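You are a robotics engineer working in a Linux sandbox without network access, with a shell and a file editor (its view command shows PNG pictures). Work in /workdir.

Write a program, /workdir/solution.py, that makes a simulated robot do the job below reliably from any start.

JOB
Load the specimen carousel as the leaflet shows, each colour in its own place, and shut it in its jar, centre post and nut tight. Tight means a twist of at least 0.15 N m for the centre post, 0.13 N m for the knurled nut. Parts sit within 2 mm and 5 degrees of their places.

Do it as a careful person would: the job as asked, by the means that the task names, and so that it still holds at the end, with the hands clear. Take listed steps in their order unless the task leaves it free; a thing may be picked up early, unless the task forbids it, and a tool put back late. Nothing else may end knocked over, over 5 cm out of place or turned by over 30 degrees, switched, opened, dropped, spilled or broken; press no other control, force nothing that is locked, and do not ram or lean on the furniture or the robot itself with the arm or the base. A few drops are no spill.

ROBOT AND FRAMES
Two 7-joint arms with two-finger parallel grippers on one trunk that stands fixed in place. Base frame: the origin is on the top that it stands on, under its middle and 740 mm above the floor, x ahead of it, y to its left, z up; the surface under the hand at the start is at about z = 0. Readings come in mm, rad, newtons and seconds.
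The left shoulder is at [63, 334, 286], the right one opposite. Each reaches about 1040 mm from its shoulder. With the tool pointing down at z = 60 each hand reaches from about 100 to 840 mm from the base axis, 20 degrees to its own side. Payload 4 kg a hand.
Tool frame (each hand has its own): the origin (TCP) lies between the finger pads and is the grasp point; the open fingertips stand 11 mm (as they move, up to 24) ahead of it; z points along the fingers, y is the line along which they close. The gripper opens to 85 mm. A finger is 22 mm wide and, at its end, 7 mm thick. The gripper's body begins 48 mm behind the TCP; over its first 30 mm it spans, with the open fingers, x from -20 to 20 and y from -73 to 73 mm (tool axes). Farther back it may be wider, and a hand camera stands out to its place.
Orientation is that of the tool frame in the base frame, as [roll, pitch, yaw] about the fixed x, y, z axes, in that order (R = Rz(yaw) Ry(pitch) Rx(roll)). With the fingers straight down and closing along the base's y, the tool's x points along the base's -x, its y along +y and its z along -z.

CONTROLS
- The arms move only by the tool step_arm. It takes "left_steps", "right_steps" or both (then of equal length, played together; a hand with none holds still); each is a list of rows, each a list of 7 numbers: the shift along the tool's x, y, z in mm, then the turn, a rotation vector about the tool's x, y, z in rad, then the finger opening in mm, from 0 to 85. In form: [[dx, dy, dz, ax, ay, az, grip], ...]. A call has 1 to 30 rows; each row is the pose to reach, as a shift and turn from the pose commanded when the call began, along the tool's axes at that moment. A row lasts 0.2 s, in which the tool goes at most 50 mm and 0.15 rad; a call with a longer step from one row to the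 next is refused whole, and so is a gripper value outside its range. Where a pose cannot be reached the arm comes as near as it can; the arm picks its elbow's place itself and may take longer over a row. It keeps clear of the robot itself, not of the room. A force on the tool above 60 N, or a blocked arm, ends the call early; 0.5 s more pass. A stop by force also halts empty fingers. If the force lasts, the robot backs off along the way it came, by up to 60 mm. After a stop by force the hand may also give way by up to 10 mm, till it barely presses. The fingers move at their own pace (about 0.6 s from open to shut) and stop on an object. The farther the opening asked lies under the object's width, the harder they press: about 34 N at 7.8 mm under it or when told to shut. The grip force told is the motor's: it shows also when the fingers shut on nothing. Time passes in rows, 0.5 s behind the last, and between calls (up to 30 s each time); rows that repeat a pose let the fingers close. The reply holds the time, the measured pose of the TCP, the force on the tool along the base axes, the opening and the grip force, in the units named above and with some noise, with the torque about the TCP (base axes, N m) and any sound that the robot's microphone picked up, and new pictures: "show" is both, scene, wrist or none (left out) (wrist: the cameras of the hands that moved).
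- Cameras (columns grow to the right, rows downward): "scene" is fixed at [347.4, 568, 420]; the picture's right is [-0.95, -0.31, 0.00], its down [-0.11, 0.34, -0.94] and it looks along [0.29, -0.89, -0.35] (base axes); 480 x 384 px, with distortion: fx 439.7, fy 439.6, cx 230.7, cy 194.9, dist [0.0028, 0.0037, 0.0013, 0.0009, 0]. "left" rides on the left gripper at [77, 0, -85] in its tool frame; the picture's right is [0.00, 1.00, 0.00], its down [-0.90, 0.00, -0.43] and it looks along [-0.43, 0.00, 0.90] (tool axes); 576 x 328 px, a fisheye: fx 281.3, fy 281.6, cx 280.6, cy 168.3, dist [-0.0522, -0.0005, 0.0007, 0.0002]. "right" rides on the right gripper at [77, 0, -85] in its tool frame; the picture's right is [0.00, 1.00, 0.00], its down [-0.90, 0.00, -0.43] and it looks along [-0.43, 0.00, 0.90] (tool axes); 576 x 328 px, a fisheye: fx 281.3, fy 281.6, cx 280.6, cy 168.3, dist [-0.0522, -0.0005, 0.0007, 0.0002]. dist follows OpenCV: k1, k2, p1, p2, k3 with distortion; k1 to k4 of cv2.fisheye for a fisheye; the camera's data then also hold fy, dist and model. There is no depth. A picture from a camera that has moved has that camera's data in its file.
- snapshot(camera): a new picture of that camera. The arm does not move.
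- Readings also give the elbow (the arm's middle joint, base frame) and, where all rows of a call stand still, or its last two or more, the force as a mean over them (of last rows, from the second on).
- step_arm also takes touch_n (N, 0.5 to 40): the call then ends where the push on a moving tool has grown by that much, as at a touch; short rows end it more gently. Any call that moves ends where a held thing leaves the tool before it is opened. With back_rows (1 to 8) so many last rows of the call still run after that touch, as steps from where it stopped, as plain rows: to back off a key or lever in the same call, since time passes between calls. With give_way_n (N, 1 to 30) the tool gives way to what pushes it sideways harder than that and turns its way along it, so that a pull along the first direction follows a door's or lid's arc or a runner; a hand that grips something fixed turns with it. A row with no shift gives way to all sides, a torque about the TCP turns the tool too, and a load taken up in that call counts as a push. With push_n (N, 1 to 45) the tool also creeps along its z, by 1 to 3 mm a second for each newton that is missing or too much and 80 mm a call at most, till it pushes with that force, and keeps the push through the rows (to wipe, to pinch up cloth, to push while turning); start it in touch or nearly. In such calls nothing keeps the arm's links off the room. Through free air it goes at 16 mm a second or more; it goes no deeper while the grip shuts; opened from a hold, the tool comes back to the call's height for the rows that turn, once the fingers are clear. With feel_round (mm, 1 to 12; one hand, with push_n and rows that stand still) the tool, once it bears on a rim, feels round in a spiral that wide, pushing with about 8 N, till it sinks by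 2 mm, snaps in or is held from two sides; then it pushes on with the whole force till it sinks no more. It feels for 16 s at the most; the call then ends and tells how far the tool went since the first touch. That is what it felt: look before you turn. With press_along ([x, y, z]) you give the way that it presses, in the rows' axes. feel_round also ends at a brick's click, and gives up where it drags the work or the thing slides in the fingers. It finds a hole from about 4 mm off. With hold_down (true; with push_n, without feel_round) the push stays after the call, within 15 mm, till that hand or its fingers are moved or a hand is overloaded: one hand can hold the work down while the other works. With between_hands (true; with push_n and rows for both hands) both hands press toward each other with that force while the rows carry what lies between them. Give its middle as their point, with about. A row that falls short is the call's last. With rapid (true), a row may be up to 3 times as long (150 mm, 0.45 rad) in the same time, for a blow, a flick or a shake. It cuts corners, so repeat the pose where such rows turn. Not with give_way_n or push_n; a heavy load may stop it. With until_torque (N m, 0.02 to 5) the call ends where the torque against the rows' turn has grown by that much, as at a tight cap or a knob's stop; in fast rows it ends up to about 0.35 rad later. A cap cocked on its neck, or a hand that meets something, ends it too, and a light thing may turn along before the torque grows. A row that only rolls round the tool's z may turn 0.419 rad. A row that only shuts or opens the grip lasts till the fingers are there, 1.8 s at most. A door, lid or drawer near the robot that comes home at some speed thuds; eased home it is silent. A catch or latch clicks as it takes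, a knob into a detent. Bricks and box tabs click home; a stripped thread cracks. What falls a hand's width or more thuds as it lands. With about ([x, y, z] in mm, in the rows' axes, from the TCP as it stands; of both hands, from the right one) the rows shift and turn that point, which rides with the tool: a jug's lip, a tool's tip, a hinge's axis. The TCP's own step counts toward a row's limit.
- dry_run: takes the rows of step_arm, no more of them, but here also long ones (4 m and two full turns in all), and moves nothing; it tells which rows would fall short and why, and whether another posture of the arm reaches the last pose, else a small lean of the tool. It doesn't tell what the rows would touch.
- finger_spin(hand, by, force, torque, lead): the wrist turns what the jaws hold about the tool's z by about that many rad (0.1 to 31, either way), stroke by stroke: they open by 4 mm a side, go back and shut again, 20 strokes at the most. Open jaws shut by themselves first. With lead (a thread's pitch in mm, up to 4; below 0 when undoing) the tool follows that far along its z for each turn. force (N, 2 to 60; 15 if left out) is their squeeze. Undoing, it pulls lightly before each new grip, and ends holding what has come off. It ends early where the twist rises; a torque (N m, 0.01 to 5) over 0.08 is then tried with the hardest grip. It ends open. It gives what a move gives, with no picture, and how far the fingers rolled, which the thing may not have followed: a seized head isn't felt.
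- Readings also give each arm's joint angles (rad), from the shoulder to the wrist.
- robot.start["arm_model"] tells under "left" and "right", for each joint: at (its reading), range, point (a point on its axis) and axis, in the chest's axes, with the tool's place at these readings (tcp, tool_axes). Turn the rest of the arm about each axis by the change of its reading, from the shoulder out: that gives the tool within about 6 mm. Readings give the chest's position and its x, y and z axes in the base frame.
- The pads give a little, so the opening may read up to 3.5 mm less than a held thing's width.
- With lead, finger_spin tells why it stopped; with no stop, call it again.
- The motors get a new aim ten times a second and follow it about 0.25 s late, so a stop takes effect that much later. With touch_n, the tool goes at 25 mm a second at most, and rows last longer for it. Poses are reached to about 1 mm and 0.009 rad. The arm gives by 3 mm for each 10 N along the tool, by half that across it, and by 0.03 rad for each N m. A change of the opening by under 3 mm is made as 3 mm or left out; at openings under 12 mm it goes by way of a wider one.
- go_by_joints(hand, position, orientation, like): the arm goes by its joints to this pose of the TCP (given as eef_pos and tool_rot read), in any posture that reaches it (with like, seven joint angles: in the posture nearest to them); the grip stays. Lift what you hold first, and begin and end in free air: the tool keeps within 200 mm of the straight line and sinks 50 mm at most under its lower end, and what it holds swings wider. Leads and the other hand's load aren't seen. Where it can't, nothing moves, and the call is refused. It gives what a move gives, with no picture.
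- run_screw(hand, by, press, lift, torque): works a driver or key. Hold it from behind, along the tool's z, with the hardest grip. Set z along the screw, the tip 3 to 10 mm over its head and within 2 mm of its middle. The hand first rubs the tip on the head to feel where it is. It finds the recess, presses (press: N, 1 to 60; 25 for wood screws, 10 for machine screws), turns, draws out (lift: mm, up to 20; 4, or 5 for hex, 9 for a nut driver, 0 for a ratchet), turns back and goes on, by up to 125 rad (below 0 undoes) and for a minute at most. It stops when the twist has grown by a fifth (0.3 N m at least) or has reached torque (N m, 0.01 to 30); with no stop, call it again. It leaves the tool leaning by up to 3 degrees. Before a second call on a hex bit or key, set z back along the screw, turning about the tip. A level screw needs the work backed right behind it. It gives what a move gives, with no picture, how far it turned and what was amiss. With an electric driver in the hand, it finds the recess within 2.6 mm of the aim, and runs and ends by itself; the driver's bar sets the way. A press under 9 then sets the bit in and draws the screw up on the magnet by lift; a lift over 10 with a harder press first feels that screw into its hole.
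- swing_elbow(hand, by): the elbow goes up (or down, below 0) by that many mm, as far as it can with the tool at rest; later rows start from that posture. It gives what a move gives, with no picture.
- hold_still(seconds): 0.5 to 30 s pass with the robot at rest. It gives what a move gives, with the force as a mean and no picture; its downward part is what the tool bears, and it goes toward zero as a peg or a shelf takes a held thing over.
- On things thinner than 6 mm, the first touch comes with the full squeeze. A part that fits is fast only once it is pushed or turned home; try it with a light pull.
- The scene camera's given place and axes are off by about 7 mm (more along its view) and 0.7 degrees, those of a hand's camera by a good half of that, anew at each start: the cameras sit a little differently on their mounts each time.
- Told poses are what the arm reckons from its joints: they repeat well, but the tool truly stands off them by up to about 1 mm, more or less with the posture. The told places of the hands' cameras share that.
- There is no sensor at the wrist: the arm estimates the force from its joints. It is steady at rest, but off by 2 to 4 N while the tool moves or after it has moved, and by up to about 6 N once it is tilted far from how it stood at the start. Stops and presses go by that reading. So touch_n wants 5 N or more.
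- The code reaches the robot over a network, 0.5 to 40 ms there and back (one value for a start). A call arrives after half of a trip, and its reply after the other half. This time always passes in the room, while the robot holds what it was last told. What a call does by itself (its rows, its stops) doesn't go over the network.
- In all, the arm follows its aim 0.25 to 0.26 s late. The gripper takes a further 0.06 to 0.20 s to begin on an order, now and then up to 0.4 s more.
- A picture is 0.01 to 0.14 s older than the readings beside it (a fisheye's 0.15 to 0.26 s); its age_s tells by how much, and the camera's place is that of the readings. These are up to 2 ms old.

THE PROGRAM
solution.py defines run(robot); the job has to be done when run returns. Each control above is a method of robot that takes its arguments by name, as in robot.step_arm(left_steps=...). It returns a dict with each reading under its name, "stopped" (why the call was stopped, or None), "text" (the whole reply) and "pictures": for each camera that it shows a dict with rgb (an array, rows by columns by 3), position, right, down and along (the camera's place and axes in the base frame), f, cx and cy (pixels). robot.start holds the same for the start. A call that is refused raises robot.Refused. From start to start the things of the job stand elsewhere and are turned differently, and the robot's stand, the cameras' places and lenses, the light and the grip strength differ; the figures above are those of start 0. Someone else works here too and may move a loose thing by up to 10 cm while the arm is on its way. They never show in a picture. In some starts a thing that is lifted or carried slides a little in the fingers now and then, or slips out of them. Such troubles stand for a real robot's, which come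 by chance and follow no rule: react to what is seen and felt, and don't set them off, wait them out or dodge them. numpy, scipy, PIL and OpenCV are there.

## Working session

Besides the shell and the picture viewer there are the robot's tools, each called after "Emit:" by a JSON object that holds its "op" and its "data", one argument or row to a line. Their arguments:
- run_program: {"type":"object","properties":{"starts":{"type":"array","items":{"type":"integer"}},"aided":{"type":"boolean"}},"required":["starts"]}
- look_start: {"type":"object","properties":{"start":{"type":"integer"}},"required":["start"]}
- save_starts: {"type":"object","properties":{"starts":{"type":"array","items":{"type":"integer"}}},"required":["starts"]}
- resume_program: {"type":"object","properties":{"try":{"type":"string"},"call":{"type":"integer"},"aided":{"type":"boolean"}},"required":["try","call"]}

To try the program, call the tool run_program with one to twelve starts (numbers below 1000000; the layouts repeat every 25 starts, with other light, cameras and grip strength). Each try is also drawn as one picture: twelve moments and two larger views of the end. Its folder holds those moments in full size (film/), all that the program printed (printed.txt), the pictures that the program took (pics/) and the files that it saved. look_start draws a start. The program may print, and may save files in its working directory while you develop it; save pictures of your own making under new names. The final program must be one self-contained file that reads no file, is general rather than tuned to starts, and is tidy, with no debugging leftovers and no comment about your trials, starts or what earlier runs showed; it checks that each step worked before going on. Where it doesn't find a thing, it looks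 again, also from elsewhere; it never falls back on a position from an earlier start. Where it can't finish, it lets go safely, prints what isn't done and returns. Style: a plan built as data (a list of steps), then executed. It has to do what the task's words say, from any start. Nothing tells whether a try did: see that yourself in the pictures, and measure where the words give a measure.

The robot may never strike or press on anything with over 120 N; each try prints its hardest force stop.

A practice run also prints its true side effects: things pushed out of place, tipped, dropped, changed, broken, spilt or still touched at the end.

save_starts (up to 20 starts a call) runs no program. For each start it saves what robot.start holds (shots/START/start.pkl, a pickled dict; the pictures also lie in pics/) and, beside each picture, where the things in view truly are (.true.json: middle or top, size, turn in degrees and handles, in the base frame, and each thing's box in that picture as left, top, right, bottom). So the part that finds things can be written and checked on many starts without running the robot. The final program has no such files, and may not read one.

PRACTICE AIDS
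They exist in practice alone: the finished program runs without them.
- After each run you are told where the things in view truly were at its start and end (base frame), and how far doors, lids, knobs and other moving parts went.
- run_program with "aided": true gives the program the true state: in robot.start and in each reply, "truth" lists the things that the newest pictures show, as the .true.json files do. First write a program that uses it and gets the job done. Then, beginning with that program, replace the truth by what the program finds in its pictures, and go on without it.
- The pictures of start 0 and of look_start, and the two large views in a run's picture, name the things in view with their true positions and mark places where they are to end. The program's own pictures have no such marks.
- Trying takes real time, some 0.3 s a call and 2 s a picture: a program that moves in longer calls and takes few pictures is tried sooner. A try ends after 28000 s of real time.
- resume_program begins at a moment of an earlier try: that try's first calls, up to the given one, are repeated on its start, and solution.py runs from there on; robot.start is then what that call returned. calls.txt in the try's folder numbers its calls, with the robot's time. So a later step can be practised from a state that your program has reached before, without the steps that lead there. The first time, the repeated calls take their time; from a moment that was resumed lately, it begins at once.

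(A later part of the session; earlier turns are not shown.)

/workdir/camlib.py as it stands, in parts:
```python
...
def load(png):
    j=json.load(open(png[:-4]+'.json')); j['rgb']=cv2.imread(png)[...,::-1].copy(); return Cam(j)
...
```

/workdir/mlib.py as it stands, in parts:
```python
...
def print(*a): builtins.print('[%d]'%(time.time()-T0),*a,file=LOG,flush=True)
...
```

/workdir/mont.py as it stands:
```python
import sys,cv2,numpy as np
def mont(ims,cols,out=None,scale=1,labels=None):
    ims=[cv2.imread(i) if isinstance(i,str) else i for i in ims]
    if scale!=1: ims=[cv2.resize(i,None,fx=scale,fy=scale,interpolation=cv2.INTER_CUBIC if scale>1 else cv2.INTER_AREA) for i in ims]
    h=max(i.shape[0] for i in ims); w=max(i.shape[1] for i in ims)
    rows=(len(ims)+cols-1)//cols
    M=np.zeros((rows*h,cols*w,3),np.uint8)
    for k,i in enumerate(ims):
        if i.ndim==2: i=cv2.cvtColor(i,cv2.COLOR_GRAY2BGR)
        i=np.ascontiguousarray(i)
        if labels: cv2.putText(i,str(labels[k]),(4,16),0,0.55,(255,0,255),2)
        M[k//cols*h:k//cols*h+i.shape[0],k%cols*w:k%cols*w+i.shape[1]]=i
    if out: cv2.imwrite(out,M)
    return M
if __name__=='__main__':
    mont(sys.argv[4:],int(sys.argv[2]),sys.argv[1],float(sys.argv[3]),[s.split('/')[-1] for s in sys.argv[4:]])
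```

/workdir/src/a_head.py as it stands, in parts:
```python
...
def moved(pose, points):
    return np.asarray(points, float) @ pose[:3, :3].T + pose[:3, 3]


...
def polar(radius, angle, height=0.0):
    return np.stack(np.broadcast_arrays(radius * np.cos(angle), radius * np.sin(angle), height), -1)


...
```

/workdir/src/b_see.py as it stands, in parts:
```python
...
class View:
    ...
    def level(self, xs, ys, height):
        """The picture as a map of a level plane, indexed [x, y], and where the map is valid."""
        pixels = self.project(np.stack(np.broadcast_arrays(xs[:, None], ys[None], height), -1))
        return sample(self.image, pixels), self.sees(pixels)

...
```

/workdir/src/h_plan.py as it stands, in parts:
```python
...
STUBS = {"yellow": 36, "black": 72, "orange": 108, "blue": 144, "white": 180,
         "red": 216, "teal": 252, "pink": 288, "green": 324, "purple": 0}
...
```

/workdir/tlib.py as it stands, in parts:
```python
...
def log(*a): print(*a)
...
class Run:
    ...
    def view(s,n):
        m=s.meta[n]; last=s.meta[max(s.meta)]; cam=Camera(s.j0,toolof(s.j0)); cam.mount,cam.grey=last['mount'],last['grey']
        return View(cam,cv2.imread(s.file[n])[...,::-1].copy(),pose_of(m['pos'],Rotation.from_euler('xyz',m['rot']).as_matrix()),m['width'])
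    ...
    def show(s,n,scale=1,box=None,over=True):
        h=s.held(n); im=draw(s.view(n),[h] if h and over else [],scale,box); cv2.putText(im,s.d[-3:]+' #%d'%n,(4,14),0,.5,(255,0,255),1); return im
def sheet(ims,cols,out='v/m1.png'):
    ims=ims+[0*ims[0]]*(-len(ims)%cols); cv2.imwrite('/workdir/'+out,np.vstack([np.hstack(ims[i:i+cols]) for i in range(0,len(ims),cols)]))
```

View /workdir/v/m1.png

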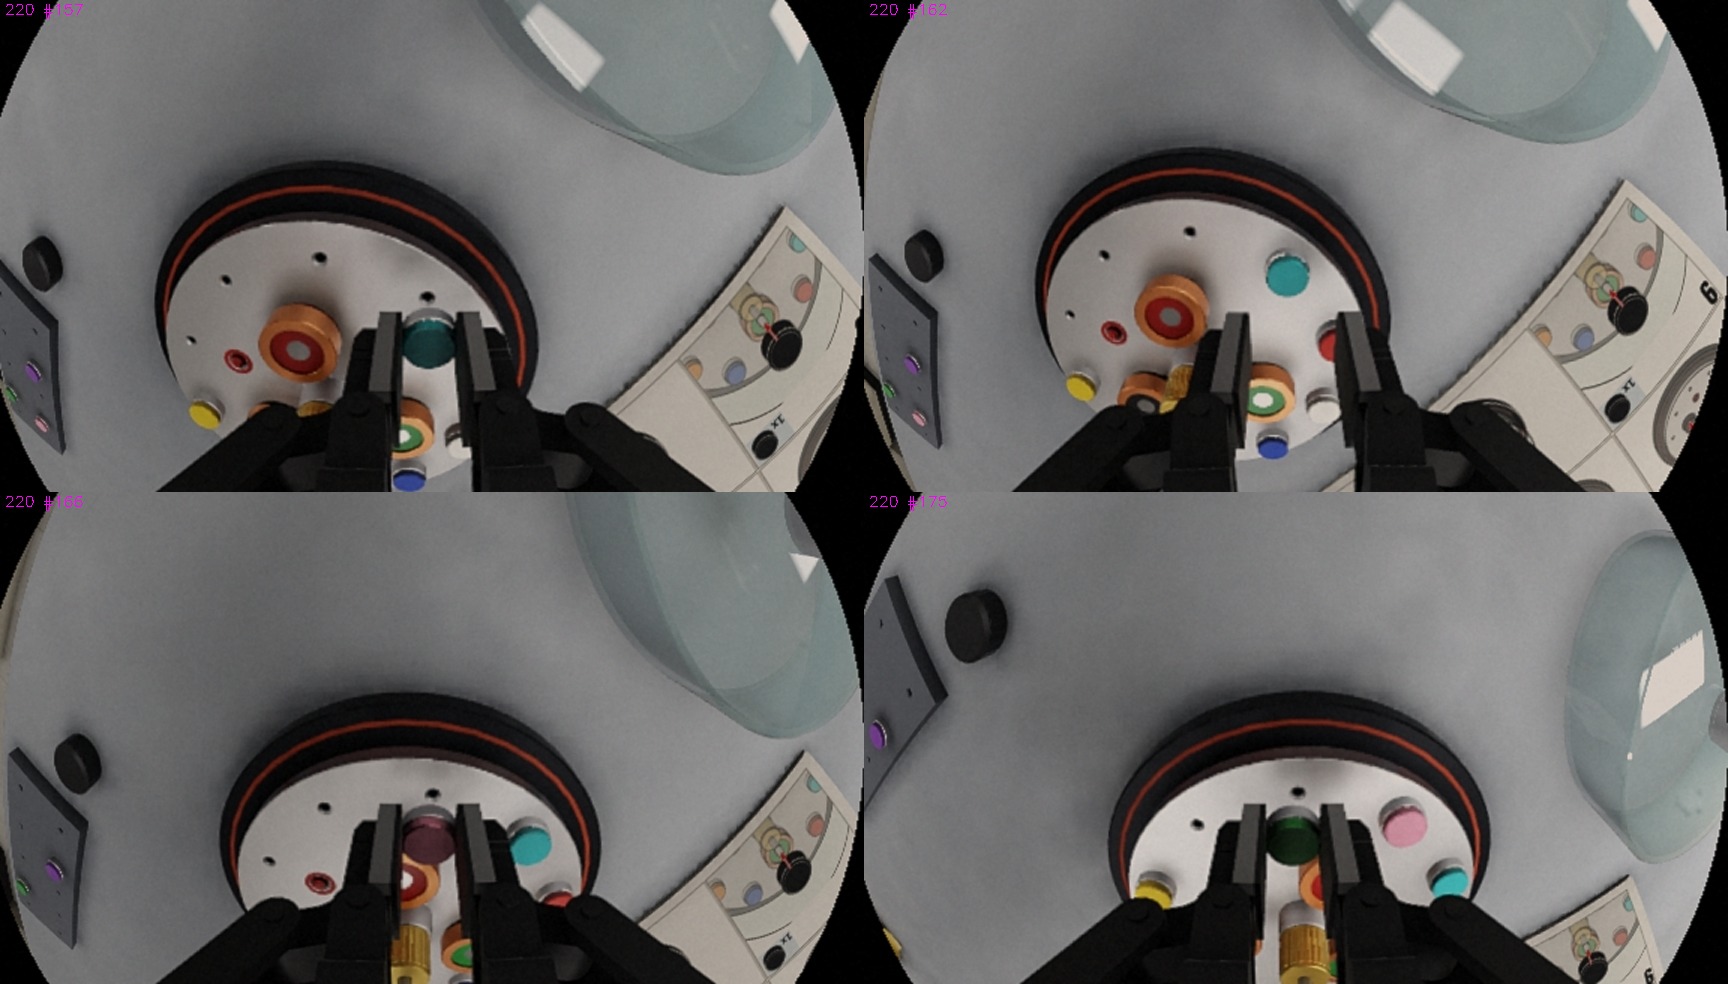

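```bash
cd /workdir; cat > q.py <<'E'
from tlib import *
import re
ims=[]
for s in (220,301,302,303,304,306,307,308,309,326):
    R=Run('011_start%d'%s); L=open(R.d+'/log.txt').read()
    print(s)
    for m in re.finditer(r"#(\d+) [^\n]*\n\[\d+\] hold (\w+) stub[^\n]*\n[^\n]*\n[^\n]*#(\d+) [^\n]*\n\[\d+\] lower \w+ stub \[(.*?)\]",L):
        n,c,k,lo=int(m[1]),m[2],int(m[3]),np.array(m[4].split(),float)
        v=R.view(n); M=R.meta[k]; exp=moved(M['base'],polar(66,np.radians(STUBS[c]),30))
        xs,ys=(np.arange(-6,6.01,.2)+e for e in exp[:2])
        im,ok=v.level(xs,ys,exp[2]); g=im.mean(2); r=np.hypot(*np.meshgrid(xs-exp[0],ys-exp[1],indexing='ij'))
        bg=np.median(g[r<5]); w=np.maximum(0.7*bg-g,0)*(r<4.5)
        h=np.array([(w.sum(1)*xs).sum(),(w.sum(0)*ys).sum()])/w.sum()
        ax=v.tool[:3,:3]; d=np.r_[h-exp[:2],0]@ax
        # where the stub was at the touch relative to the hole (tool axes)
        e=(np.r_[lo[:2],0])@ax-d
        print('  %-7s hole-exp'%c,d[:2],'miss vector',e[:2],'|%.1f|'%np.linalg.norm(e[:2]),'hold',M['hold'][:3,3],'MISS %.1f'%lo[2] if lo[2]>3 else '')
E
python3 q.py
```

```text
220
  yellow  hole-exp [0.71 0.11] miss vector [-0.91  0.02] |0.9| hold [ 1.15 -0.1  25.8 ] 
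  black   hole-exp [ 0.62 -0.27] miss vector [-0.34  0.45] |0.6| hold [ 0.12 -0.34 26.9 ] 
  orange  hole-exp [ 0.63 -0.73] miss vector [-0.72  0.24] |0.8| hold [ 1.34 -0.27 26.  ] 
  blue    hole-exp [ 0.02 -0.27] miss vector [ 0.19 -0.18] |0.3| hold [-0.06 -0.32 25.6 ] 
  white   hole-exp [ 0.57 -0.21] miss vector [-0.66 -0.03] |0.7| hold [-0.42 -0.19 26.7 ] 
  red     hole-exp [ 0.9  -0.25] miss vector [-0.87  0.55] |1.0| hold [-0.65 -0.45 25.8 ] 
  teal    hole-exp [0.22 0.77] miss vector [-0.45 -0.39] |0.6| hold [ 0.17 -0.3  26.4 ] MISS 6.8
  pink    hole-exp [0.22 1.85] miss vector [ 0.81 -2.05] |2.2| hold [-1.29 -0.59 26.  ] MISS 8.0
  green   hole-exp [0.63 2.19] miss vector [-0.87 -0.41] |1.0| hold [-1.14 -0.06 25.5 ] MISS 6.1
  purple  hole-exp [1.48 0.75] miss vector [-1.47 -0.29] |1.5| hold [-0.83 -0.22 25.2 ] 
301
  yellow  hole-exp [0.68 0.09] miss vector [-0.62  0.01] |0.6| hold [ 2.02 -0.12 25.8 ] 
  black   hole-exp [ 0.88 -0.1 ] miss vector [-0.45 -0.74] |0.9| hold [ 1.74 -0.28 25.8 ] 
  orange  hole-exp [ 0.74 -0.33] miss vector [-0.92  0.32] |1.0| hold [-0.21 -0.26 26.5 ] 
  blue    hole-exp [ 0.39 -0.48] miss vector [-0.93  0.59] |1.1| hold [ 0.86 -0.45 25.4 ] 
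  white   hole-exp [0.2  0.04] miss vector [-0.53 -0.02] |0.5| hold [ 1.24 -0.44 25.3 ] 
  red     hole-exp [0.78 0.01] miss vector [-0.37  0.36] |0.5| hold [ 0.87 -0.45 25.4 ] 
  teal    hole-exp [ 1.29 -0.18] miss vector [-1.17 -0.79] |1.4| hold [ 0.67 -0.43 25.8 ] 
  pink    hole-exp [ 0.99 -0.3 ] miss vector [-0.85  0.27] |0.9| hold [-0.18 -0.38 26.4 ] 
  green   hole-exp [0.45 1.03] miss vector [-1.05 -0.97] |1.4| hold [-0.4  -0.51 26.6 ] 
  purple  hole-exp [1.52 0.86] miss vector [-1.57 -1.22] |2.0| hold [-0.17 -0.37 26.1 ] 
302
  yellow  hole-exp [ 0.61 -0.13] miss vector [-0.43  0.46] |0.6| hold [ 0.84  0.1  25.4 ] 
  black   hole-exp [0.23 0.06] miss vector [-0.03  0.35] |0.4| hold [ 0.77  0.29 25.2 ] 
  orange  hole-exp [0.84 0.31] miss vector [-1.26 -0.26] |1.3| hold [ 1.79  0.15 25.6 ] 
  blue    hole-exp [0.52 0.14] miss vector [-0.56  0.16] |0.6| hold [ 0.29  0.29 25.5 ] 
  white   hole-exp [0.35 0.3 ] miss vector [-0.43 -0.39] |0.6| hold [ 1.1  -0.24 26.1 ] 
  red     hole-exp [0.58 0.19] miss vector [-0.58 -0.26] |0.6| hold [ 0.03 -0.08 26.3 ] 
  teal    hole-exp [0.55 0.39] miss vector [-0.47 -0.46] |0.7| hold [-0.07  0.04 25.8 ] 
  pink    hole-exp [ 0.57 -0.03] miss vector [-0.85  0.09] |0.9| hold [ 1.21  0.15 26.7 ] 
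  green   hole-exp [0.74 0.17] miss vector [-0.59 -0.8 ] |1.0| hold [-0.47 -0.1  25.8 ] 
  purple  hole-exp [0.52 0.2 ] miss vector [-0.17  0.04] |0.2| hold [ 0.14  0.19 26.5 ] MISS 6.3
303
  yellow  hole-exp [0.92 0.28] miss vector [0.09 0.08] |0.1| hold [ 1.71 -0.15 25.6 ] 
  black   hole-exp [ 0.49 -0.01] miss vector [-0.92 -0.11] |0.9| hold [ 0.37 -0.28 25.6 ] 
  orange  hole-exp [ 0.52 -0.17] miss vector [-0.08 -0.08] |0.1| hold [ 2.13  0.05 25.7 ] 
  blue    hole-exp [0.46 0.25] miss vector [-0.38  0.08] |0.4| hold [ 0.58 -0.01 26.7 ] 
304
  yellow  hole-exp [0.26 0.13] miss vector [-0.42  0.19] |0.5| hold [ 1.81 -0.01 25.9 ] 
  black   hole-exp [0.34 0.34] miss vector [-0.23 -0.67] |0.7| hold [ 0.04 -0.11 25.6 ] 
  orange  hole-exp [0.49 0.13] miss vector [-0.43 -0.46] |0.6| hold [ 0.82  0.05 25.9 ] 
  blue    hole-exp [0.75 0.1 ] miss vector [-1.42 -0.11] |1.4| hold [ 1.23  0.12 25.9 ] 
  white   hole-exp [-0.09 -0.03] miss vector [0.03 0.16] |0.2| hold [ 0.37  0.08 26.  ] MISS 6.3
  white   hole-exp [-0.21  0.05] miss vector [-0.33 -0.32] |0.5| hold [ 0.01  0.03 26.  ] MISS 5.7
  red     hole-exp [0.18 0.58] miss vector [-0.28 -0.41] |0.5| hold [ 3.59  0.47 24.89] 
  teal    hole-exp [-0.19  1.16] miss vector [-0.08 -0.69] |0.7| hold [ 0.25 -0.07 26.1 ] MISS 6.6
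  teal    hole-exp [-0.42  1.29] miss vector [ 0.22 -1.1 ] |1.1| hold [ 0.51 -0.19 26.1 ] MISS 6.1
  teal    hole-exp [0.03 1.08] miss vector [ 0.19 -0.76] |0.8| hold [ 0.58  0.14 26.1 ] 
  pink    hole-exp [0.78 0.59] miss vector [-0.33 -0.76] |0.8| hold [ 1.61  0.48 27.7 ] 
  green   hole-exp [ 0.45 -0.12] miss vector [0.09 0.27] |0.3| hold [ 0.28 -0.15 26.4 ] 
  purple  hole-exp [1.08 1.1 ] miss vector [-0.63 -0.66] |0.9| hold [ 0.41  0.04 26.1 ] 
306
  yellow  hole-exp [0.91 0.04] miss vector [-1.1   0.26] |1.1| hold [ 2.24 -0.2  25.6 ] 
  black   hole-exp [ 0.75 -0.24] miss vector [-0.9  -0.25] |0.9| hold [-0.02 -0.17 25.6 ] 
  orange  hole-exp [ 0.61 -0.32] miss vector [-0.34  0.8 ] |0.9| hold [ 0.46 -0.   26.1 ] 
  blue    hole-exp [ 0.46 -0.56] miss vector [-0.68  0.58] |0.9| hold [-1.36 -0.44 26.3 ] 
307
  yellow  hole-exp [ 0.89 -0.07] miss vector [-0.31  0.14] |0.3| hold [ 1.23  0.23 25.5 ] 
  black   hole-exp [ 0.34 -0.05] miss vector [-0.81 -0.29] |0.9| hold [-0.38  0.19 25.6 ] 
  orange  hole-exp [0.49 0.02] miss vector [-0.34 -0.12] |0.4| hold [ 1.25 -0.05 25.4 ] 
  blue    hole-exp [ 0.34 -0.14] miss vector [-0.43 -0.3 ] |0.5| hold [-0.91 -0.08 27.1 ] 
  white   hole-exp [ 0.53 -0.06] miss vector [-0.41 -0.69] |0.8| hold [ 0.65  0.11 26.2 ] 
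  red     hole-exp [ 0.33 -0.11] miss vector [-0.01 -0.05] |0.1| hold [-0.03 -0.16 27.3 ] 
  teal    hole-exp [0.02 0.3 ] miss vector [-0.02  0.2 ] |0.2| hold [-0.26  0.21 26.2 ] MISS 6.2
  teal    hole-exp [0.32 0.16] miss vector [-0.6   0.08] |0.6| hold [-0.38  0.04 26.2 ] MISS 6.0
  teal    hole-exp [0.12 0.28] miss vector [-0.7  -0.29] |0.8| hold [-0.52  0.15 26.2 ] 
  pink    hole-exp [0.49 0.07] miss vector [-0.18 -0.07] |0.2| hold [-0.74  0.14 26.7 ] 
  green   hole-exp [0.77 0.13] miss vector [-1.28  0.33] |1.3| hold [-0.75  0.15 25.9 ] 
  purple  hole-exp [1.8  0.42] miss vector [-0.9 -0.5] |1.0| hold [ 0.61  0.17 27.8 ] 
308
  yellow  hole-exp [ 0.62 -0.05] miss vector [-0.62  0.35] |0.7| hold [ 0.39  0.21 25.9 ] MISS 5.5
  black   hole-exp [ 0.31 -0.25] miss vector [-0.17 -0.18] |0.2| hold [ 0.06  0.22 25.6 ] 
  orange  hole-exp [0.32 0.18] miss vector [-0.9  -0.06] |0.9| hold [ 0.65  0.27 24.9 ] 
  blue    hole-exp [ 0.54 -0.43] miss vector [-0.74  0.31] |0.8| hold [-1.25  0.28 25.7 ] 
309
  yellow  hole-exp [0.74 0.11] miss vector [-0.5   0.17] |0.5| hold [ 1.89 -0.1  26.5 ] 
  black   hole-exp [ 0.57 -0.  ] miss vector [-0.74  0.12] |0.8| hold [ 1.79  0.04 26.3 ] 
  orange  hole-exp [ 0.76 -0.22] miss vector [-0.68  0.21] |0.7| hold [ 2.04  0.31 26.2 ] 
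  blue    hole-exp [0.66 0.17] miss vector [-0.81 -0.43] |0.9| hold [ 1.17 -0.01 26.2 ] 
  white   hole-exp [0.61 0.35] miss vector [-1.   -0.34] |1.1| hold [-0.43  0.36 26.  ] 
  red     hole-exp [ 0.78 -0.14] miss vector [-0.12 -0.52] |0.5| hold [ 1.29 -0.11 26.1 ] 
  teal    hole-exp [0.99 0.16] miss vector [-1.05 -0.41] |1.1| hold [ 0.92  0.05 26.  ] 
  pink    hole-exp [ 0.43 -0.75] miss vector [-0.75  0.18] |0.8| hold [-0.33 -0.05 26.1 ] 
  green   hole-exp [ 0.4 -0.4] miss vector [-0.8   0.01] |0.8| hold [-0.1   0.13 26.5 ] MISS 6.2
  green   hole-exp [ 0.36 -0.46] miss vector [-0.78  0.14] |0.8| hold [-0.15  0.2  26.5 ] MISS 5.8
  purple  hole-exp [-0.   -0.27] miss vector [ 0.11 -0.17] |0.2| hold [ 0.31  0.09 26.2 ] 
326
  yellow  hole-exp [ 0.96 -0.06] miss vector [-1.05 -0.06] |1.1| hold [ 1.48  0.1  25.5 ] 
  black   hole-exp [ 0.32 -0.2 ] miss vector [-0.42  0.43] |0.6| hold [ 0.37  0.08 25.7 ] 
  orange  hole-exp [ 0.46 -0.29] miss vector [-0.17  0.22] |0.3| hold [ 1.43  0.15 25.6 ] 
  blue    hole-exp [0.56 0.04] miss vector [-1.01 -0.66] |1.2| hold [ 0.39 -0.05 25.7 ] 
  white   hole-exp [ 0.57 -0.02] miss vector [-0.33 -0.47] |0.6| hold [ 1.47  0.03 25.4 ] 
  red     hole-exp [0.28 0.04] miss vector [-0.16  0.25] |0.3| hold [ 1.07 -0.18 25.8 ] 
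  teal    hole-exp [ 0.63 -0.2 ] miss vector [0.3  0.35] |0.5| hold [ 2.64  0.02 25.9 ] 
  pink    hole-exp [ 0.49 -0.14] miss vector [-0.78  0.36] |0.9| hold [-0.94 -0.24 26.6 ] 
  green   hole-exp [ 0.14 -0.57] miss vector [ 0.09 -0.01] |0.1| hold [-0.58 -0.07 25.8 ] MISS 5.9
  purple  hole-exp [1.6  1.16] miss vector [-0.88 -0.77] |1.2| hold [-0.2   0.29 26.  ] 
```

```bash
cd /workdir; f(){ sed 's/q=\[[^]]*\]//' | cut -c1-${1:-330}; }; grep -h -B3 -A7 "left the tool" runs/011_start30{2,8}/log.txt | f; echo; grep -h -B8 -A6 "didn't shut" runs/011_start309/log.txt | f 200;  grep -ih "sound\|crack\|thud\|click\|micro" runs/01*/log.txt | f 300 | head
```

```text
[176] measure plate shift [0.38 0.22 0.  ] share 1.00 paint 1.00
[182]   #13 step[9] {'touch_n': 8} t=54.8 p=[320.7, -126.0, 36.4] rot=[3.14, -0.002, 0.684] F=[-0.4, -0.7, 0.3] Tz=0.03 w=34.5/0  
[186]   #14 step[1] {} t=55.7 p=[320.6, -126.1, 36.2] rot=[3.14, 0.0, 0.675] F=[-1.0, -0.8, -0.4] Tz=0.10 w=21.2/34  
[192]   #15 step[17] {'show': 'wrist'} t=57.0 p=[333.0, -138.3, 113.5] rot=[3.14, -0.005, 0.677] F=[-2.6, -0.5, -0.7] Tz=-0.02 w=0.0/27  stopped in row 5 (right hand): the held thing left the tool; the commanded pose is now the measured one
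[192] TROUBLE the plate slipped out of the fingers
[195]   #16 step[3] {} t=58.2 p=[333.0, -139.0, 154.0] rot=[3.14, -0.005, 0.676] F=[-0.8, 0.2, -1.6] Tz=0.00 w=0.0/27  
[195] === STEP put the plate in its place
[203]   #17 step[10] {'show': 'wrist'} t=61.3 p=[301.5, -137.9, 167.5] rot=[-3.138, -0.444, -0.005] F=[0.9, -1.7, -1.0] Tz=0.10 w=85.3/0  
[205] spot plate [(np.float64(0.89), array([ 319., -127.,    0.])), (np.float64(0.43), array([306., -99.,   0.]))]
[219]   #18 step[12] {'show': 'wrist'} t=66.9 p=[319.1, -127.1, 81.0] rot=[-3.14, -0.002, 0.684] F=[-1.5, -0.2, 0.1] Tz=0.02 w=33.6/0  
[219] measure plate shift [0.19 0.43 0.  ] share 1.00 paint 1.00
--
[1454] measure black mount's collar shift [-0.57  0.7   0.  ] share 1.00 paint 1.00
[1464]   #70 step[9] {'touch_n': 8} t=308.8 p=[900.8, -408.1, 26.8] rot=[3.136, -0.452, -0.087] F=[-0.1, -0.2, -0.2] Tz=0.03 w=42.4/0  
[1469]   #71 step[1] {} t=309.9 p=[900.8, -408.3, 27.0] rot=[3.136, -0.452, -0.087] F=[0.2, -0.4, -0.6] Tz=0.05 w=29.2/34  
[1483]   #72 step[9] {'show': 'wrist'} t=312.0 p=[783.5, -393.7, 50.0] rot=[-3.14, -0.45, -0.08] F=[0.3, -1.5, 1.1] Tz=0.27 w=0.0/27  stopped in row 7 (right hand): the held thing left the tool; the commanded pose is now the measured one
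[1483] TROUBLE the black mount's collar slipped out of the fingers
[1489]   #73 step[3] {} t=313.2 p=[783.2, -394.0, 90.4] rot=[-3.14, -0.448, -0.082] F=[-1.2, 0.2, -1.3] Tz=0.17 w=0.0/28  
[1489] === STEP put the black mount's collar in its place
[1498]   #74 step[7] {'show': 'wrist'} t=315.1 p=[750.4, -395.2, 177.2] rot=[3.141, -0.445, -0.002] F=[-0.4, -0.4, 0.4] Tz=0.03 w=85.3/0  
[1499] spot black mount's collar [(np.float64(0.94), array([ 859., -401.,    0.]))]
[1516]   #75 step[12] {'show': 'wrist'} t=319.6 p=[844.5, -388.0, 68.4] rot=[-3.14, -0.421, -0.782] F=[0.0, -1.9, 0.0] Tz=0.12 w=41.6/0  
[1516] measure black mount's collar shift [-0.03 -0.69  0.  ] share 1.00 paint 1.00

[942] carousel [ 537.19 -330.47   -0.23] 49.5 shift [-0.57  0.32 -0.59] share 0.94
[942] measure black mount shift [ 0.74 -1.06  0.  ] share 0.63 paint 1.00
[942] === STEP put the red mount in its place
[954]   #42 step[14] {'show': 'wrist'} t=230.2 p=[805.9, -344.6, 77.9] rot=[-3.14, -0.14, -0.016] F=[-1.5, -1.4, 1.5] Tz=0.13 w=37.6/0  
[954] measure red mount shift [-0.56  0.32  0.  ] share 0.92 paint 1.00
[960]   #43 step[9] {'touch_n': 8} t=232.6 p=[811.1, -344.9, 33.4] rot=[-3.14, -0.14, -0.016] F=[-1.4, 0.0, 1.6] Tz=0.26 w=37.6/0  
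[964]   #44 step[1] {} t=233.7 p=[811.2, -344.9, 33.9] rot=[-3.14, -0.14, -0.016] F=[-1.8, -0.5, 1.7] Tz=0.20 w=0.0/32  
[966]   #45 step[1] {} t=234.8 p=[811.2, -344.9, 33.9] rot=[-3.14, -0.14, -0.016] F=[-1.8, -0.5, 1.7] Tz=0.20 w=37.0/0  
[966] TROUBLE the fingers didn't shut on the red mount
[970]   #46 step[3] {} t=235.9 p=[811.3, -344.9, 73.6] rot=[-3.141, -0.14, -0.016] F=[-0.1, -0.9, 0.9] Tz=0.28 w=37.0/0  
[970] === STEP put the red mount in its place
[975]   #47 step[5] {'show': 'wrist'} t=237.5 p=[805.2, -345.2, 78.3] rot=[-3.14, -0.14, -0.016] F=[0.0, -1.4, 1.9] Tz=0.09 w=37.0/0  
[975] measure red mount shift [-0.98  3.03  0.  ] share 0.01 paint 0.00
[984]   #48 step[9] {'show': 'wrist'} t=240.2 p=[777.6, -342.6, 166.9] rot=[3.142, -0.443, 0.003] F=[-1.3, -1.1, 0.2] Tz=0.02 w=85.1/0  
[985] spot red mount []
```

```bash
cd /workdir; grep -h "^\[[0-9]*\] hold" runs/011_start{220,302,303,306,307,308,309}/log.txt | grep -v stub | cut -d' ' -f3- | cut -c1-150 | sort | awk '{print}' | sed 's/  */ /g' | head -120
```

```text
black mount [ 0.08 0. 32.6 ] shift [-0.25 -0.45 0. ] 0.93 free [-1.15 -0.46 0.94] [-0.11 -0.68 0. ] 0.93
black mount [ 0.23 0. 32.3 ] shift [0.16 0.23 0. ] 0.74 free [-1.44 0.12 1.73] [ 0.2 -1.03 0. ] 0.90
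black mount [ 0.28 0. 33.2 ] shift [-0.06 -0.17 0. ] 0.74 free [-1.46 -0.22 1.55] [-0.03 -1.05 0. ] 0.88
black mount [-0.1 0. 32.6] shift [-0.92 0.11 -0. ] 0.87 free [-1.86 0.12 0.96] [ 0.01 -0.64 -0. ] 0.88
black mount [-0.13 0. 32.9 ] shift [ 0.05 0.23 -0. ] 0.88 free [-1.23 0.27 1.56] [ 0.16 -0.72 -0. ] 0.95
black mount [-0.16 0. 32.9 ] shift [ 0.16 0.1 -0. ] 0.94 free [-0.7 0.04 0.88] [ 0.11 -0.95 -0. ] 0.95
black mount [-0.24 0. 32.5 ] shift [ 0.02 -0.39 -0. ] 0.87 free [-0.83 -0.31 0.85] [-0.18 -0.74 0. ] 0.88
black mount [-10.65 0. 33.35] shift [ 0.24 0.13 -0. ] 0.98 free [-0.6 0.13 1.02] [ 0.1 -0.4 -0. ] 0.98
black mount [-12.6 0. 32.6] shift [-0.55 -0.47 -0. ] 0.93 free [-0.94 -0.39 0.39] [-0.33 -0.29 -0. ] 0.93
black mount [-13.19 0. 32.84] shift [-0.29 -0.42 0. ] 0.97 free [ 0.14 -0.39 -0.64] [-0.18 -0.29 -0. ] 0.97
black mount [-13.6 0. 32.9] shift [ 0.41 -0.17 -0. ] 0.91 free [-0.55 -0.16 1.17] [-0.18 -0.37 0. ] 0.91
black mount [-13.83 0. 32.43] shift [0.18 0.09 0. ] 0.90 free [-0.63 0.07 0.04] [ 0.07 -2.15 0. ] 1.00
black mount [-16.44 0. 31.21] shift [0.3 0.32 0. ] 0.70 free [-1.17 0.18 2.19] [0.12 0.65 0. ] 0.87
black mount [-8.9 0. 33.55] shift [ 0.3 0.15 -0. ] 0.96 free [-0.54 0.16 1.02] [-0.04 -0.36 -0. ] 0.96
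black mount's collar [ 0.02 0. 24.8 ] shift [-0.32 -0.33 -0. ] 0.85 free [ 0.22 -0.39 -0.7 ] [-0.11 0.22 -0. ] 0.82
black mount's collar [ 0.19 0. 25.7 ] shift [-0.41 0.09 0. ] 0.72 free [ 0.51 0.03 -1.11] [0.2 1.67 0. ] 0.75
black mount's collar [ 0.31 0. 25.6 ] shift [ 0.08 -0.18 -0. ] 0.86 free [ 0.61 -0.18 -0.55] [ 0.04 1.75 -0. ] 0.91
black mount's collar [-0.04 0. 25.6 ] shift [-0.18 -0.33 0. ] 0.73 free [ 0.72 -0.31 -1.01] [ 0.3 1.67 -0. ] 0.82
black mount's collar [-0.21 0. 25.3 ] shift [ 0.17 0.3 -0. ] 0.90 free [-0.04 0.25 0.24] [ 0.48 -0.46 0. ] 0.92
black mount's collar [-0.24 0. 25. ] shift [ 0.25 0.23 -0. ] 0.72 free [ 0.82 0.22 -0.5 ] [0.2 2.17 0. ] 0.80
black mount's collar [-0.65 0. 25.1 ] shift [0.3 0.13 0. ] 0.88 free [ 0.45 0.11 -0.18] [0.25 0.51 0. ] 0.89
black mount's collar [-10.05 0. 26.02] shift [ 1.4 0.34 -0. ] 0.73 free [-0.05 0.46 2. ] [ 0.22 -0.07 -0. ] 0.97
black mount's collar [-10.09 0. 26.28] shift [ 0.45 0.11 -0. ] 0.86 free [-0.66 0.17 0.83] [ 0.06 -2.95 -0. ] 0.95
black mount's collar [-10.31 0. 25.21] shift [ 0.57 -0.48 0. ] 0.81 free [-1.32 -0.45 1.16] [-0.2 -4.71 0. ] 0.95
black mount's collar [-9.49 0. 25.29] shift [ 0.15 -0.44 0. ] 0.88 free [ 0.28 -0.41 -0.15] [-0.28 -0.03 -0. ] 0.89
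black mount's collar [-9.83 0. 26.17] shift [-0.32 0.19 -0. ] 0.82 free [-0.82 0.19 0.53] [ 0.09 -0.25 0. ] 0.82
black mount's collar [-9.91 0. 25.99] shift [ 0.76 -0.16 0. ] 0.79 free [-0.25 -0.15 0.96] [ 0.13 -1.64 -0. ] 0.83
centre post [ 0.01 0. 28.7 ] shift [ 0.15 -0.08 -0. ] 0.70 free [-0.95 -0.12 1.96] [-0.04 0.44 -0. ] 0.83
centre post [ 0.01 0. 29.8 ] shift [-0.49 -0.47 -0. ] 0.83 free [-1.37 -0.27 1.38] [-0.28 0.42 0. ] 0.89
centre post [ 0.08 0. 29.8 ] shift [ 0.46 0.33 -0. ] 0.65 free [-0.87 0.06 2.01] [0.38 0.48 0. ] 0.84
centre post [-0.06 0. 29.4 ] shift [ 0.12 0.21 -0. ] 0.81 free [-0.93 0.05 1.77] [ 0.25 0.33 -0. ] 0.91
centre post [-0.2 0. 29.4] shift [-0.25 -0.21 0. ] 0.67 free [-1.44 -0.45 1.54] [ 0.27 -0.35 -0. ] 0.78
centre post [-0.4 0. 29.3] shift [0.12 0.39 0. ] 0.70 free [-1.23 0.12 1.6 ] [ 0.27 -0.25 -0. ] 0.76
centre post [-0.49 -0.47 29.8 ] shift [-0.53 -0.21 -0. ] 0.82 free [-1.26 0.18 0.82] [-0.6 0.11 0. ] 0.86
centre post [-0.77 0. 29.5 ] shift [0.97 0.53 0. ] 0.71 free [-0.55 0.28 2.13] [ 0.32 -0.11 0. ] 0.93
green mount [ 0.11 0. 32.8 ] shift [-0.08 0.14 0. ] 0.96 free [-0.82 0.17 0.68] [-0.04 -0.75 0. ] 0.97
green mount [ 0.18 0. 32.2 ] shift [-0.12 -0.42 -0. ] 0.95 free [-0.63 -0.3 0.5 ] [-0.42 -0.45 0. ] 0.98
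green mount [ 0.3 0. 32.5] shift [ 0.14 0.24 -0. ] 0.78 free [-1.56 0.18 1.83] [ 0.11 -1.11 0. ] 0.94
green mount [-0.01 0. 32.9 ] shift [-0.33 -0.43 0. ] 0.98 free [-1.27 -0.44 0.88] [-0.11 -0.94 -0. ] 0.98
green mount [-0.02 0. 32.8 ] shift [0.04 0.11 0. ] 0.96 free [-0.92 0.02 1.02] [ 0.21 -0.82 0. ] 0.96
green mount [-0.07 0. 32.8 ] shift [ 0.38 -0.19 -0. ] 0.84 free [-1.11 -0.2 1.62] [-0.07 -1.15 -0. ] 0.98
green mount [-0.22 0. 32.6 ] shift [ 0.3 0.21 -0. ] 0.85 free [-1.02 0.2 1.61] [ 0.22 -0.69 0. ] 0.91
green mount [-4.62 0. 33.68] shift [ 0.22 -0.47 0. ] 0.95 free [ 0.03 -0.38 0.01] [-0.4 -0.67 0. ] 0.93
green mount [-6.73 0. 33.74] shift [0.53 0.1 0. ] 0.92 free [0.07 0.13 0.33] [-0.08 -0.77 0. ] 0.93
green mount [-8.14 0. 33.63] shift [ 0.01 -0.42 -0. ] 0.91 free [-0.57 -0.4 0.51] [-0.16 -0.67 0. ] 0.93
green mount [-8.55 0. 34.04] shift [-0.63 0.2 -0. ] 0.89 free [-1.51 0.15 0.95] [ 0.3 -0.63 -0. ] 0.90
green mount [-9.06 0. 33.71] shift [-0.06 0.11 -0. ] 0.95 free [-0.3 0.04 -0.04] [ 0.24 -0.94 0. ] 0.97
green mount's collar [ 0.12 0. 25.2 ] shift [ 0.07 0.24 -0. ] 0.89 free [0.03 0.22 0.16] [ 0.24 0.53 -0. ] 0.91
green mount's collar [ 0.12 0. 25.3 ] shift [0.04 0.2 0. ] 0.77 free [ 0.62 0.26 -0.72] [-0.06 0.81 -0. ] 0.78
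green mount's collar [ 0.34 0. 25.4 ] shift [-0.78 -0.37 -0. ] 0.85 free [ 0.42 -0.38 -1.41] [ 0.1 1.35 -0. ] 0.90
green mount's collar [-0.17 0. 24.8 ] shift [-0.04 -0.36 -0. ] 0.77 free [ 0.42 -0.31 -0.8 ] [-0.84 -0.57 0. ] 0.86
green mount's collar [-0.24 0. 25.7 ] shift [ 0.42 -0.15 -0. ] 0.89 free [ 0.92 -0.13 -0.6 ] [-0.31 1.08 0. ] 0.89
green mount's collar [-0.31 0. 25.6 ] shift [-0.78 0.28 0. ] 0.76 free [ 0.68 0.15 -1.65] [ 0.15 0.9 -0. ] 0.79
green mount's collar [-0.43 0. 25.1 ] shift [ 0.6 0.08 -0. ] 0.86 free [ 0.79 0.07 -0.13] [ 0.32 0.86 -0. ] 0.89
green mount's collar [-10.11 0. 26.36] shift [-0.22 0.31 0. ] 0.79 free [-0.75 0.22 0.55] [ 0.56 -0.43 0. ] 0.79
green mount's collar [-10.62 0. 26.86] shift [-0.33 0.15 0. ] 0.76 free [-2.6 0.32 1.57] [ 0.11 -5.63 0. ] 0.93
green mount's collar [-10.84 0. 25.72] shift [-1.21 -0.4 -0. ] 0.89 free [-1. -0.35 0.03] [-0.2 1.35 -0. ] 0.88
green mount's collar [-11.24 0. 26.32] shift [ 2.7 -0.27 0. ] 0.83 free [ 1.06 -0.22 2.12] [-0.21 -1.3 0. ] 0.99
green mount's collar [-7.85 0. 26.15] shift [-0.75 0.15 0. ] 0.85 free [-0.23 0.16 -0.73] [ 0. -0.48 -0. ] 0.90
green mount's collar [-9.32 0. 26.09] shift [ 1.7 -0.39 0. ] 0.87 free [ 1.19 -0.42 0.63] [ 0.21 -0.14 0. ] 0.86
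knurled nut [-0.04 0. 26.9 ] shift [-0.08 -0.18 0. ] 0.72 free [ 0.25 -0.32 -0.9 ] [-0.24 -1.7 -0. ] 0.94
knurled nut [-0.25 0. 26.2 ] shift [-0.03 0.23 0. ] 0.75 free [ 0.23 0.24 -0.65] [ 0.05 -1.76 0. ] 0.90
knurled nut [-0.28 0.23 26.2 ] shift [-0.28 -0.01 -0. ] 0.68 free [ 0.03 0.04 -0.94] [-0.04 -2.42 -0. ] 0.95
knurled nut [-0.33 0. 26.4 ] shift [ 0.23 0.22 -0. ] 0.72 free [ 0.29 0.19 -0.26] [ 0.33 -1.47 -0. ] 0.82
knurled nut [-0.37 0. 26.5 ] shift [ 0.91 0.13 -0. ] 0.72 free [ 1.31 0.07 -1. ] [ 0.08 -2.08 -0. ] 0.87
knurled nut [-0.56 0.22 26.2 ] shift [-0.19 0.07 -0. ] 0.64 free [ 0.25 0.05 -1.24] [ 0.01 -2.4 -0. ] 0.96
lid [-0.03 0. 77.9 ] shift [-0.28 0.09 -0. ] 0.69 free [-0.57 0.01 0.38] [-0.21 -0.22 0. ] 0.75
lid [-0.23 0. 77.3 ] shift [-0.64 -0.24 0. ] 0.52 free [-1.17 0.27 0.92] [-0.18 -0.33 0. ] 0.75
lid [-5.25 0. 78.22] shift [-0.53 -0.17 -0. ] 0.69 free [-0.94 -0.14 -0.42] [-0.17 -0.63 0. ] 0.71
lid [-5.3 0. 79.22] shift [-0.58 0.07 -0. ] 0.60 free [-1.44 0.18 -0.39] [-0.1 -1.26 -0. ] 0.69
plate [ 0.03 0. 36.4 ] shift [ 0.38 0.24 -0. ] 0.86 free [ 0.4 0.21 -0.05] [-0.09 -0.08 -0. ] 0.85
plate [ 0.07 0. 36.5 ] shift [-0.24 -0.32 -0. ] 0.91 free [-0.22 -0.37 -0.11] [-0.17 -0.06 0. ] 0.91
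plate [ 0.37 0. 36.4 ] shift [-0.54 -0.13 -0. ] 0.89 free [-0.56 -0.14 0.16] [-0.09 0.08 -0. ] 0.88
plate [ 0.61 0. 35.8 ] shift [-0.33 0.19 -0. ] 0.92 free [-0.3 0.18 -0.29] [ 0.15 -0.19 -0. ] 0.94
plate [-0.1 0. 36.5] shift [ 0.34 0.02 -0. ] 0.85 free [0.33 0.04 0.3 ] [ 0.12 -0.21 0. ] 0.90
plate [-0.25 0. 36.9 ] shift [0.19 0.16 0. ] 0.84 free [0.18 0.11 0.15] [-0.22 -0.04 -0. ] 0.89
plate [-0.49 0. 35.6 ] shift [ 0.19 -0.39 0. ] 0.81 free [ 0.16 -0.41 0.39] [-0.34 -0.18 0. ] 0.93
red mount [ 0.07 0. 33.1 ] shift [-0.07 -0.41 -0. ] 0.96 free [-0.58 -0.32 0.34] [-0.41 -1.03 -0. ] 0.95
red mount [ 0.08 0. 32.5 ] shift [ 0.59 -0.21 0. ] 0.93 free [-0.47 -0.26 1.1 ] [-0.01 -1.15 -0. ] 0.93
red mount [ 0.14 0. 32.2 ] shift [-0.73 0.12 0. ] 0.85 free [-1.15 0.07 0.48] [ 0.2 -0.46 -0. ] 0.86
red mount [ 0.2 0. 32.8] shift [-0.41 0.11 0. ] 0.92 free [-0.98 0.06 0.39] [ 0.12 -1.13 -0. ] 0.92
red mount [ 0.41 0. 32.1 ] shift [-0.47 0.27 0. ] 0.93 free [-1.3 0.32 0.93] [ 0.22 -0.71 0. ] 0.92
red mount [-0.04 0. 32.9 ] shift [-0.36 0.1 0. ] 0.93 free [-0.96 0.01 0.53] [ 0.31 -1.06 0. ] 0.94
red mount [-0.25 0. 32.5 ] shift [-0.9 -0.39 0. ] 0.93 free [-1.49 -0.41 0.49] [-0.13 -0.88 0. ] 0.93
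red mount [-2.81 0. 33.99] shift [-0.32 0.09 0. ] 0.94 free [-1.07 0.06 0.67] [ 0.1 -0.92 -0. ] 0.97
red mount [-5.35 0. 33.38] shift [-0.15 -0.22 0. ] 0.95 free [-0.97 -0.2 0.71] [-0.16 -1.06 -0. ] 0.98
red mount [-5.85 0. 33.7 ] shift [-0.21 0.2 0. ] 0.92 free [-1.03 0.21 0.71] [-0.03 -1.06 0. ] 0.92
red mount's collar [ 0.26 0. 25. ] shift [-0.49 0.18 0. ] 0.86 free [ 0.87 0.18 -1.57] [-0.26 0.92 0. ] 0.95
red mount's collar [-0.01 0. 25. ] shift [0.19 0.14 0. ] 0.96 free [ 0.76 0.12 -0.63] [-0.05 1.21 0. ] 0.95
red mount's collar [-0.04 0. 24.9 ] shift [-0.11 -0.12 -0. ] 0.91 free [ 0.52 -0.17 -0.8 ] [ 0.35 0.6 -0. ] 0.93
red mount's collar [-0.07 0. 25.2 ] shift [-0.07 0.2 0. ] 0.95 free [-0.06 0.19 0.06] [ 0.02 0.41 -0. ] 0.94
red mount's collar [-0.09 0. 25.3 ] shift [-1.07 -0.41 0. ] 0.93 free [ 0.08 -0.38 -1.38] [-0.51 1.08 0. ] 0.94
red mount's collar [-0.11 0. 25.1 ] shift [ 0.06 0.23 -0. ] 0.87 free [ 0.92 0.17 -0.95] [0.03 1.27 0. ] 0.92
red mount's collar [-0.15 0. 25. ] shift [ 0.53 -0.36 -0. ] 0.88 free [ 1.35 -0.31 -1.07] [-0.51 0.57 -0. ] 0.92
red mount's collar [-1.08 0. 25.98] shift [0.03 0.07 0. ] 0.91 free [ 0.34 0.12 -0.61] [-0.25 -1.04 -0. ] 0.98
red mount's collar [-3.81 0. 26.12] shift [ 0.3 -0.5 -0. ] 0.91 free [ 0.71 -0.47 -0.7 ] [-0.41 -0.83 -0. ] 0.96
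red mount's collar [-8.46 0. 25.85] shift [0.59 0.18 0. ] 0.88 free [0.22 0.23 0.58] [-0.11 0.32 0. ] 0.90
red mount's collar [-8.82 0. 25.95] shift [ 0.64 -0.19 -0. ] 0.76 free [-0. -0.2 0.75] [ 0.11 -0.44 0. ] 0.81
```

```bash
cd /workdir; python3 - <<'E'
import json,pickle,numpy as np
j=json.load(open('shots/0/pics/000_left.true.json')); print(j.keys()); 
seen=set()
for t in j['things']+json.load(open('shots/0/pics/000_scene.true.json'))['things']:
    if t['name'] not in seen: print(t); seen.add(t['name'])
s=pickle.load(open('shots/0/start.pkl','rb'))
np.set_printoptions(precision=2,suppress=True,linewidth=200)
for k,v in s['arm_model']['right'].items(): print(k,np.array(v).round(2).tolist())
E
grep -h -A12 "spot red mount \[\]" runs/011_start309/log.txt | sed 's/q=\[[^]]*\]//' | cut -c1-170 | head -14; ls runs/011_start309 runs/011_start309/pics | head -20
```

```text
dict_keys(['time_s', 'things'])
{'name': 'jar base', 'centre': [568.0, -354.0, 28.0], 'size': [190.0, 190.0, 55.0], 'yaw': 134.0, 'tilt': 0, 'foot_top_z': [0.0, 55.0], 'box': [50, 174, 131, 266]}
{'name': 'carousel plate', 'centre': [386.0, -203.0, 12.0], 'size': [160.0, 160.0, 24.0], 'yaw': 161.0, 'tilt': 0, 'foot_top_z': [0.0, 24.0], 'box': [82, 54, 183, 172]}
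{'name': 'small mount', 'centre': [842.0, -364.0, 10.0], 'size': [25.0, 25.0, 19.0], 'yaw': 117.0, 'tilt': 0, 'foot_top_z': [0.0, 19.0]}
{'name': 'grounding collar', 'centre': [925.0, -427.0, 5.0], 'size': [30.0, 30.0, 10.0], 'yaw': 114.0, 'tilt': 0, 'foot_top_z': [0.0, 10.0]}
{'name': 'pin stub', 'centre': [496.0, -55.0, 13.0], 'size': [18.0, 18.0, 18.0], 'yaw': 147.0, 'tilt': 0, 'foot_top_z': [4.0, 22.0], 'box': [224, 186, 237, 200]}
at [0.49, 0.44, 1.11, 1.46, -0.39, 1.48, -2.53]
range [[-3.05, 3.05], [-2.2, 2.2], [-3.05, 3.05], [0.03, 2.53], [-3.05, 3.05], [-2.04, 2.04], [-3.05, 3.05]]
point [[60.0, -330.0, -128.3], [62.5, -334.7, 0.0], [144.4, -298.0, 190.4], [226.4, -250.7, 378.4], [399.8, -364.6, 357.1], [486.4, -424.8, 347.5], [486.9, -425.2, 180.1]]
axis [[0.0, 0.0, 1.0], [-0.47, 0.88, 0.0], [-0.37, -0.2, -0.9], [0.5, 0.78, -0.38], [-0.82, 0.57, 0.09], [0.57, 0.82, -0.0], [-0.0, 0.0, 1.0]]
[985] spot red mount []
[997]   #49 step[9] {'show': 'wrist'} t=243.6 p=[860.5, -347.3, 276.6] rot=[3.142, -0.443, 0.003] F=[-1.3, -0.1, 1.6] Tz=0.15 w=85.1/0  
[998] spot red mount []
[1009]   #50 step[9] {'show': 'wrist'} t=247.1 p=[665.7, -347.8, 276.8] rot=[3.142, -0.443, 0.003] F=[0.0, -1.5, 0.0] Tz=0.18 w=85.1/0  
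[1010] spot red mount [(np.float64(0.98), array([ 810., -407.,    0.]))]
[1028]   #51 step[14] {'show': 'wrist'} t=252.3 p=[804.0, -411.8, 78.3] rot=[-3.142, -0.173, 0.601] F=[0.1, -1.1, 1.5] Tz=0.15 w=37.3/0  
[1028] measure red mount shift [-0.09 -0.55  0.  ] share 0.95 paint 1.00
[1035]   #52 step[9] {'touch_n': 8} t=254.7 p=[810.4, -407.3, 34.1] rot=[-3.142, -0.173, 0.601] F=[-1.1, -1.3, 1.5] Tz=0.32 w=37.6/0  
[1038]   #53 step[1] {} t=255.6 p=[810.4, -407.4, 34.2] rot=[-3.142, -0.173, 0.601] F=[-1.1, -1.3, 1.4] Tz=0.32 w=24.8/40  
[1050]   #54 step[9] {'show': 'wrist'} t=258.1 p=[762.4, -390.6, 49.1] rot=[-3.138, -0.173, -0.08] F=[-1.1, -0.8, -0.5] Tz=0.16 w=24.8/39  
[1050] hold red mount [-5.85  0.   33.7 ] shift [-0.21  0.2   0.  ] 0.92 free [-1.03  0.21  0.71] [-0.03 -1.06  0.  ] 0.92
[1058]   #55 step[7] {'touch_n': 7} t=260.0 p=[763.4, -390.3, 34.4] rot=[-3.14, -0.175, -0.08] F=[-1.7, -0.9, 5.8] Tz=0.08 w=24.8/40  
[1058] lower red mount [ 1.03 -0.01  0.16] comp [-0.19  0.1 ]
[1063]   #56 step[1] {} t=261.4 p=[763.1, -390.3, 34.2] rot=[-3.138, -0.173, -0.08] F=[-0.6, -0.8, 1.9] Tz=0.07 w=33.3/0  
runs/011_start309:
calls.txt
film
film.png
log.txt
meta.pkl
pics
printed.txt
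solution.py

runs/011_start309/pics:
000_left.json
000_left.png
000_right.json
000_right.png
000_scene.json
000_scene.png
005_right.json
005_right.png
006_right.jsonTraceback (most recent call last):
  File "<stdin>", line 8, in <module>
numpy._core._exceptions._UFuncOutputCastingError: Cannot cast ufunc 'multiply' output from dtype('float64') to dtype('bool') with casting rule 'same_kind'
```

```bash
cd /workdir; cat > q.py <<'E'
from tlib import *
R=Run('011_start309')
P=R.pics
sheet([R.show(n,1,over=False) for n in (4,5,6,7,42,47,48,49)]+[R.show(P[-1],1,over=False)],3)
E
python3 q.py
```

```text
(no output)
```

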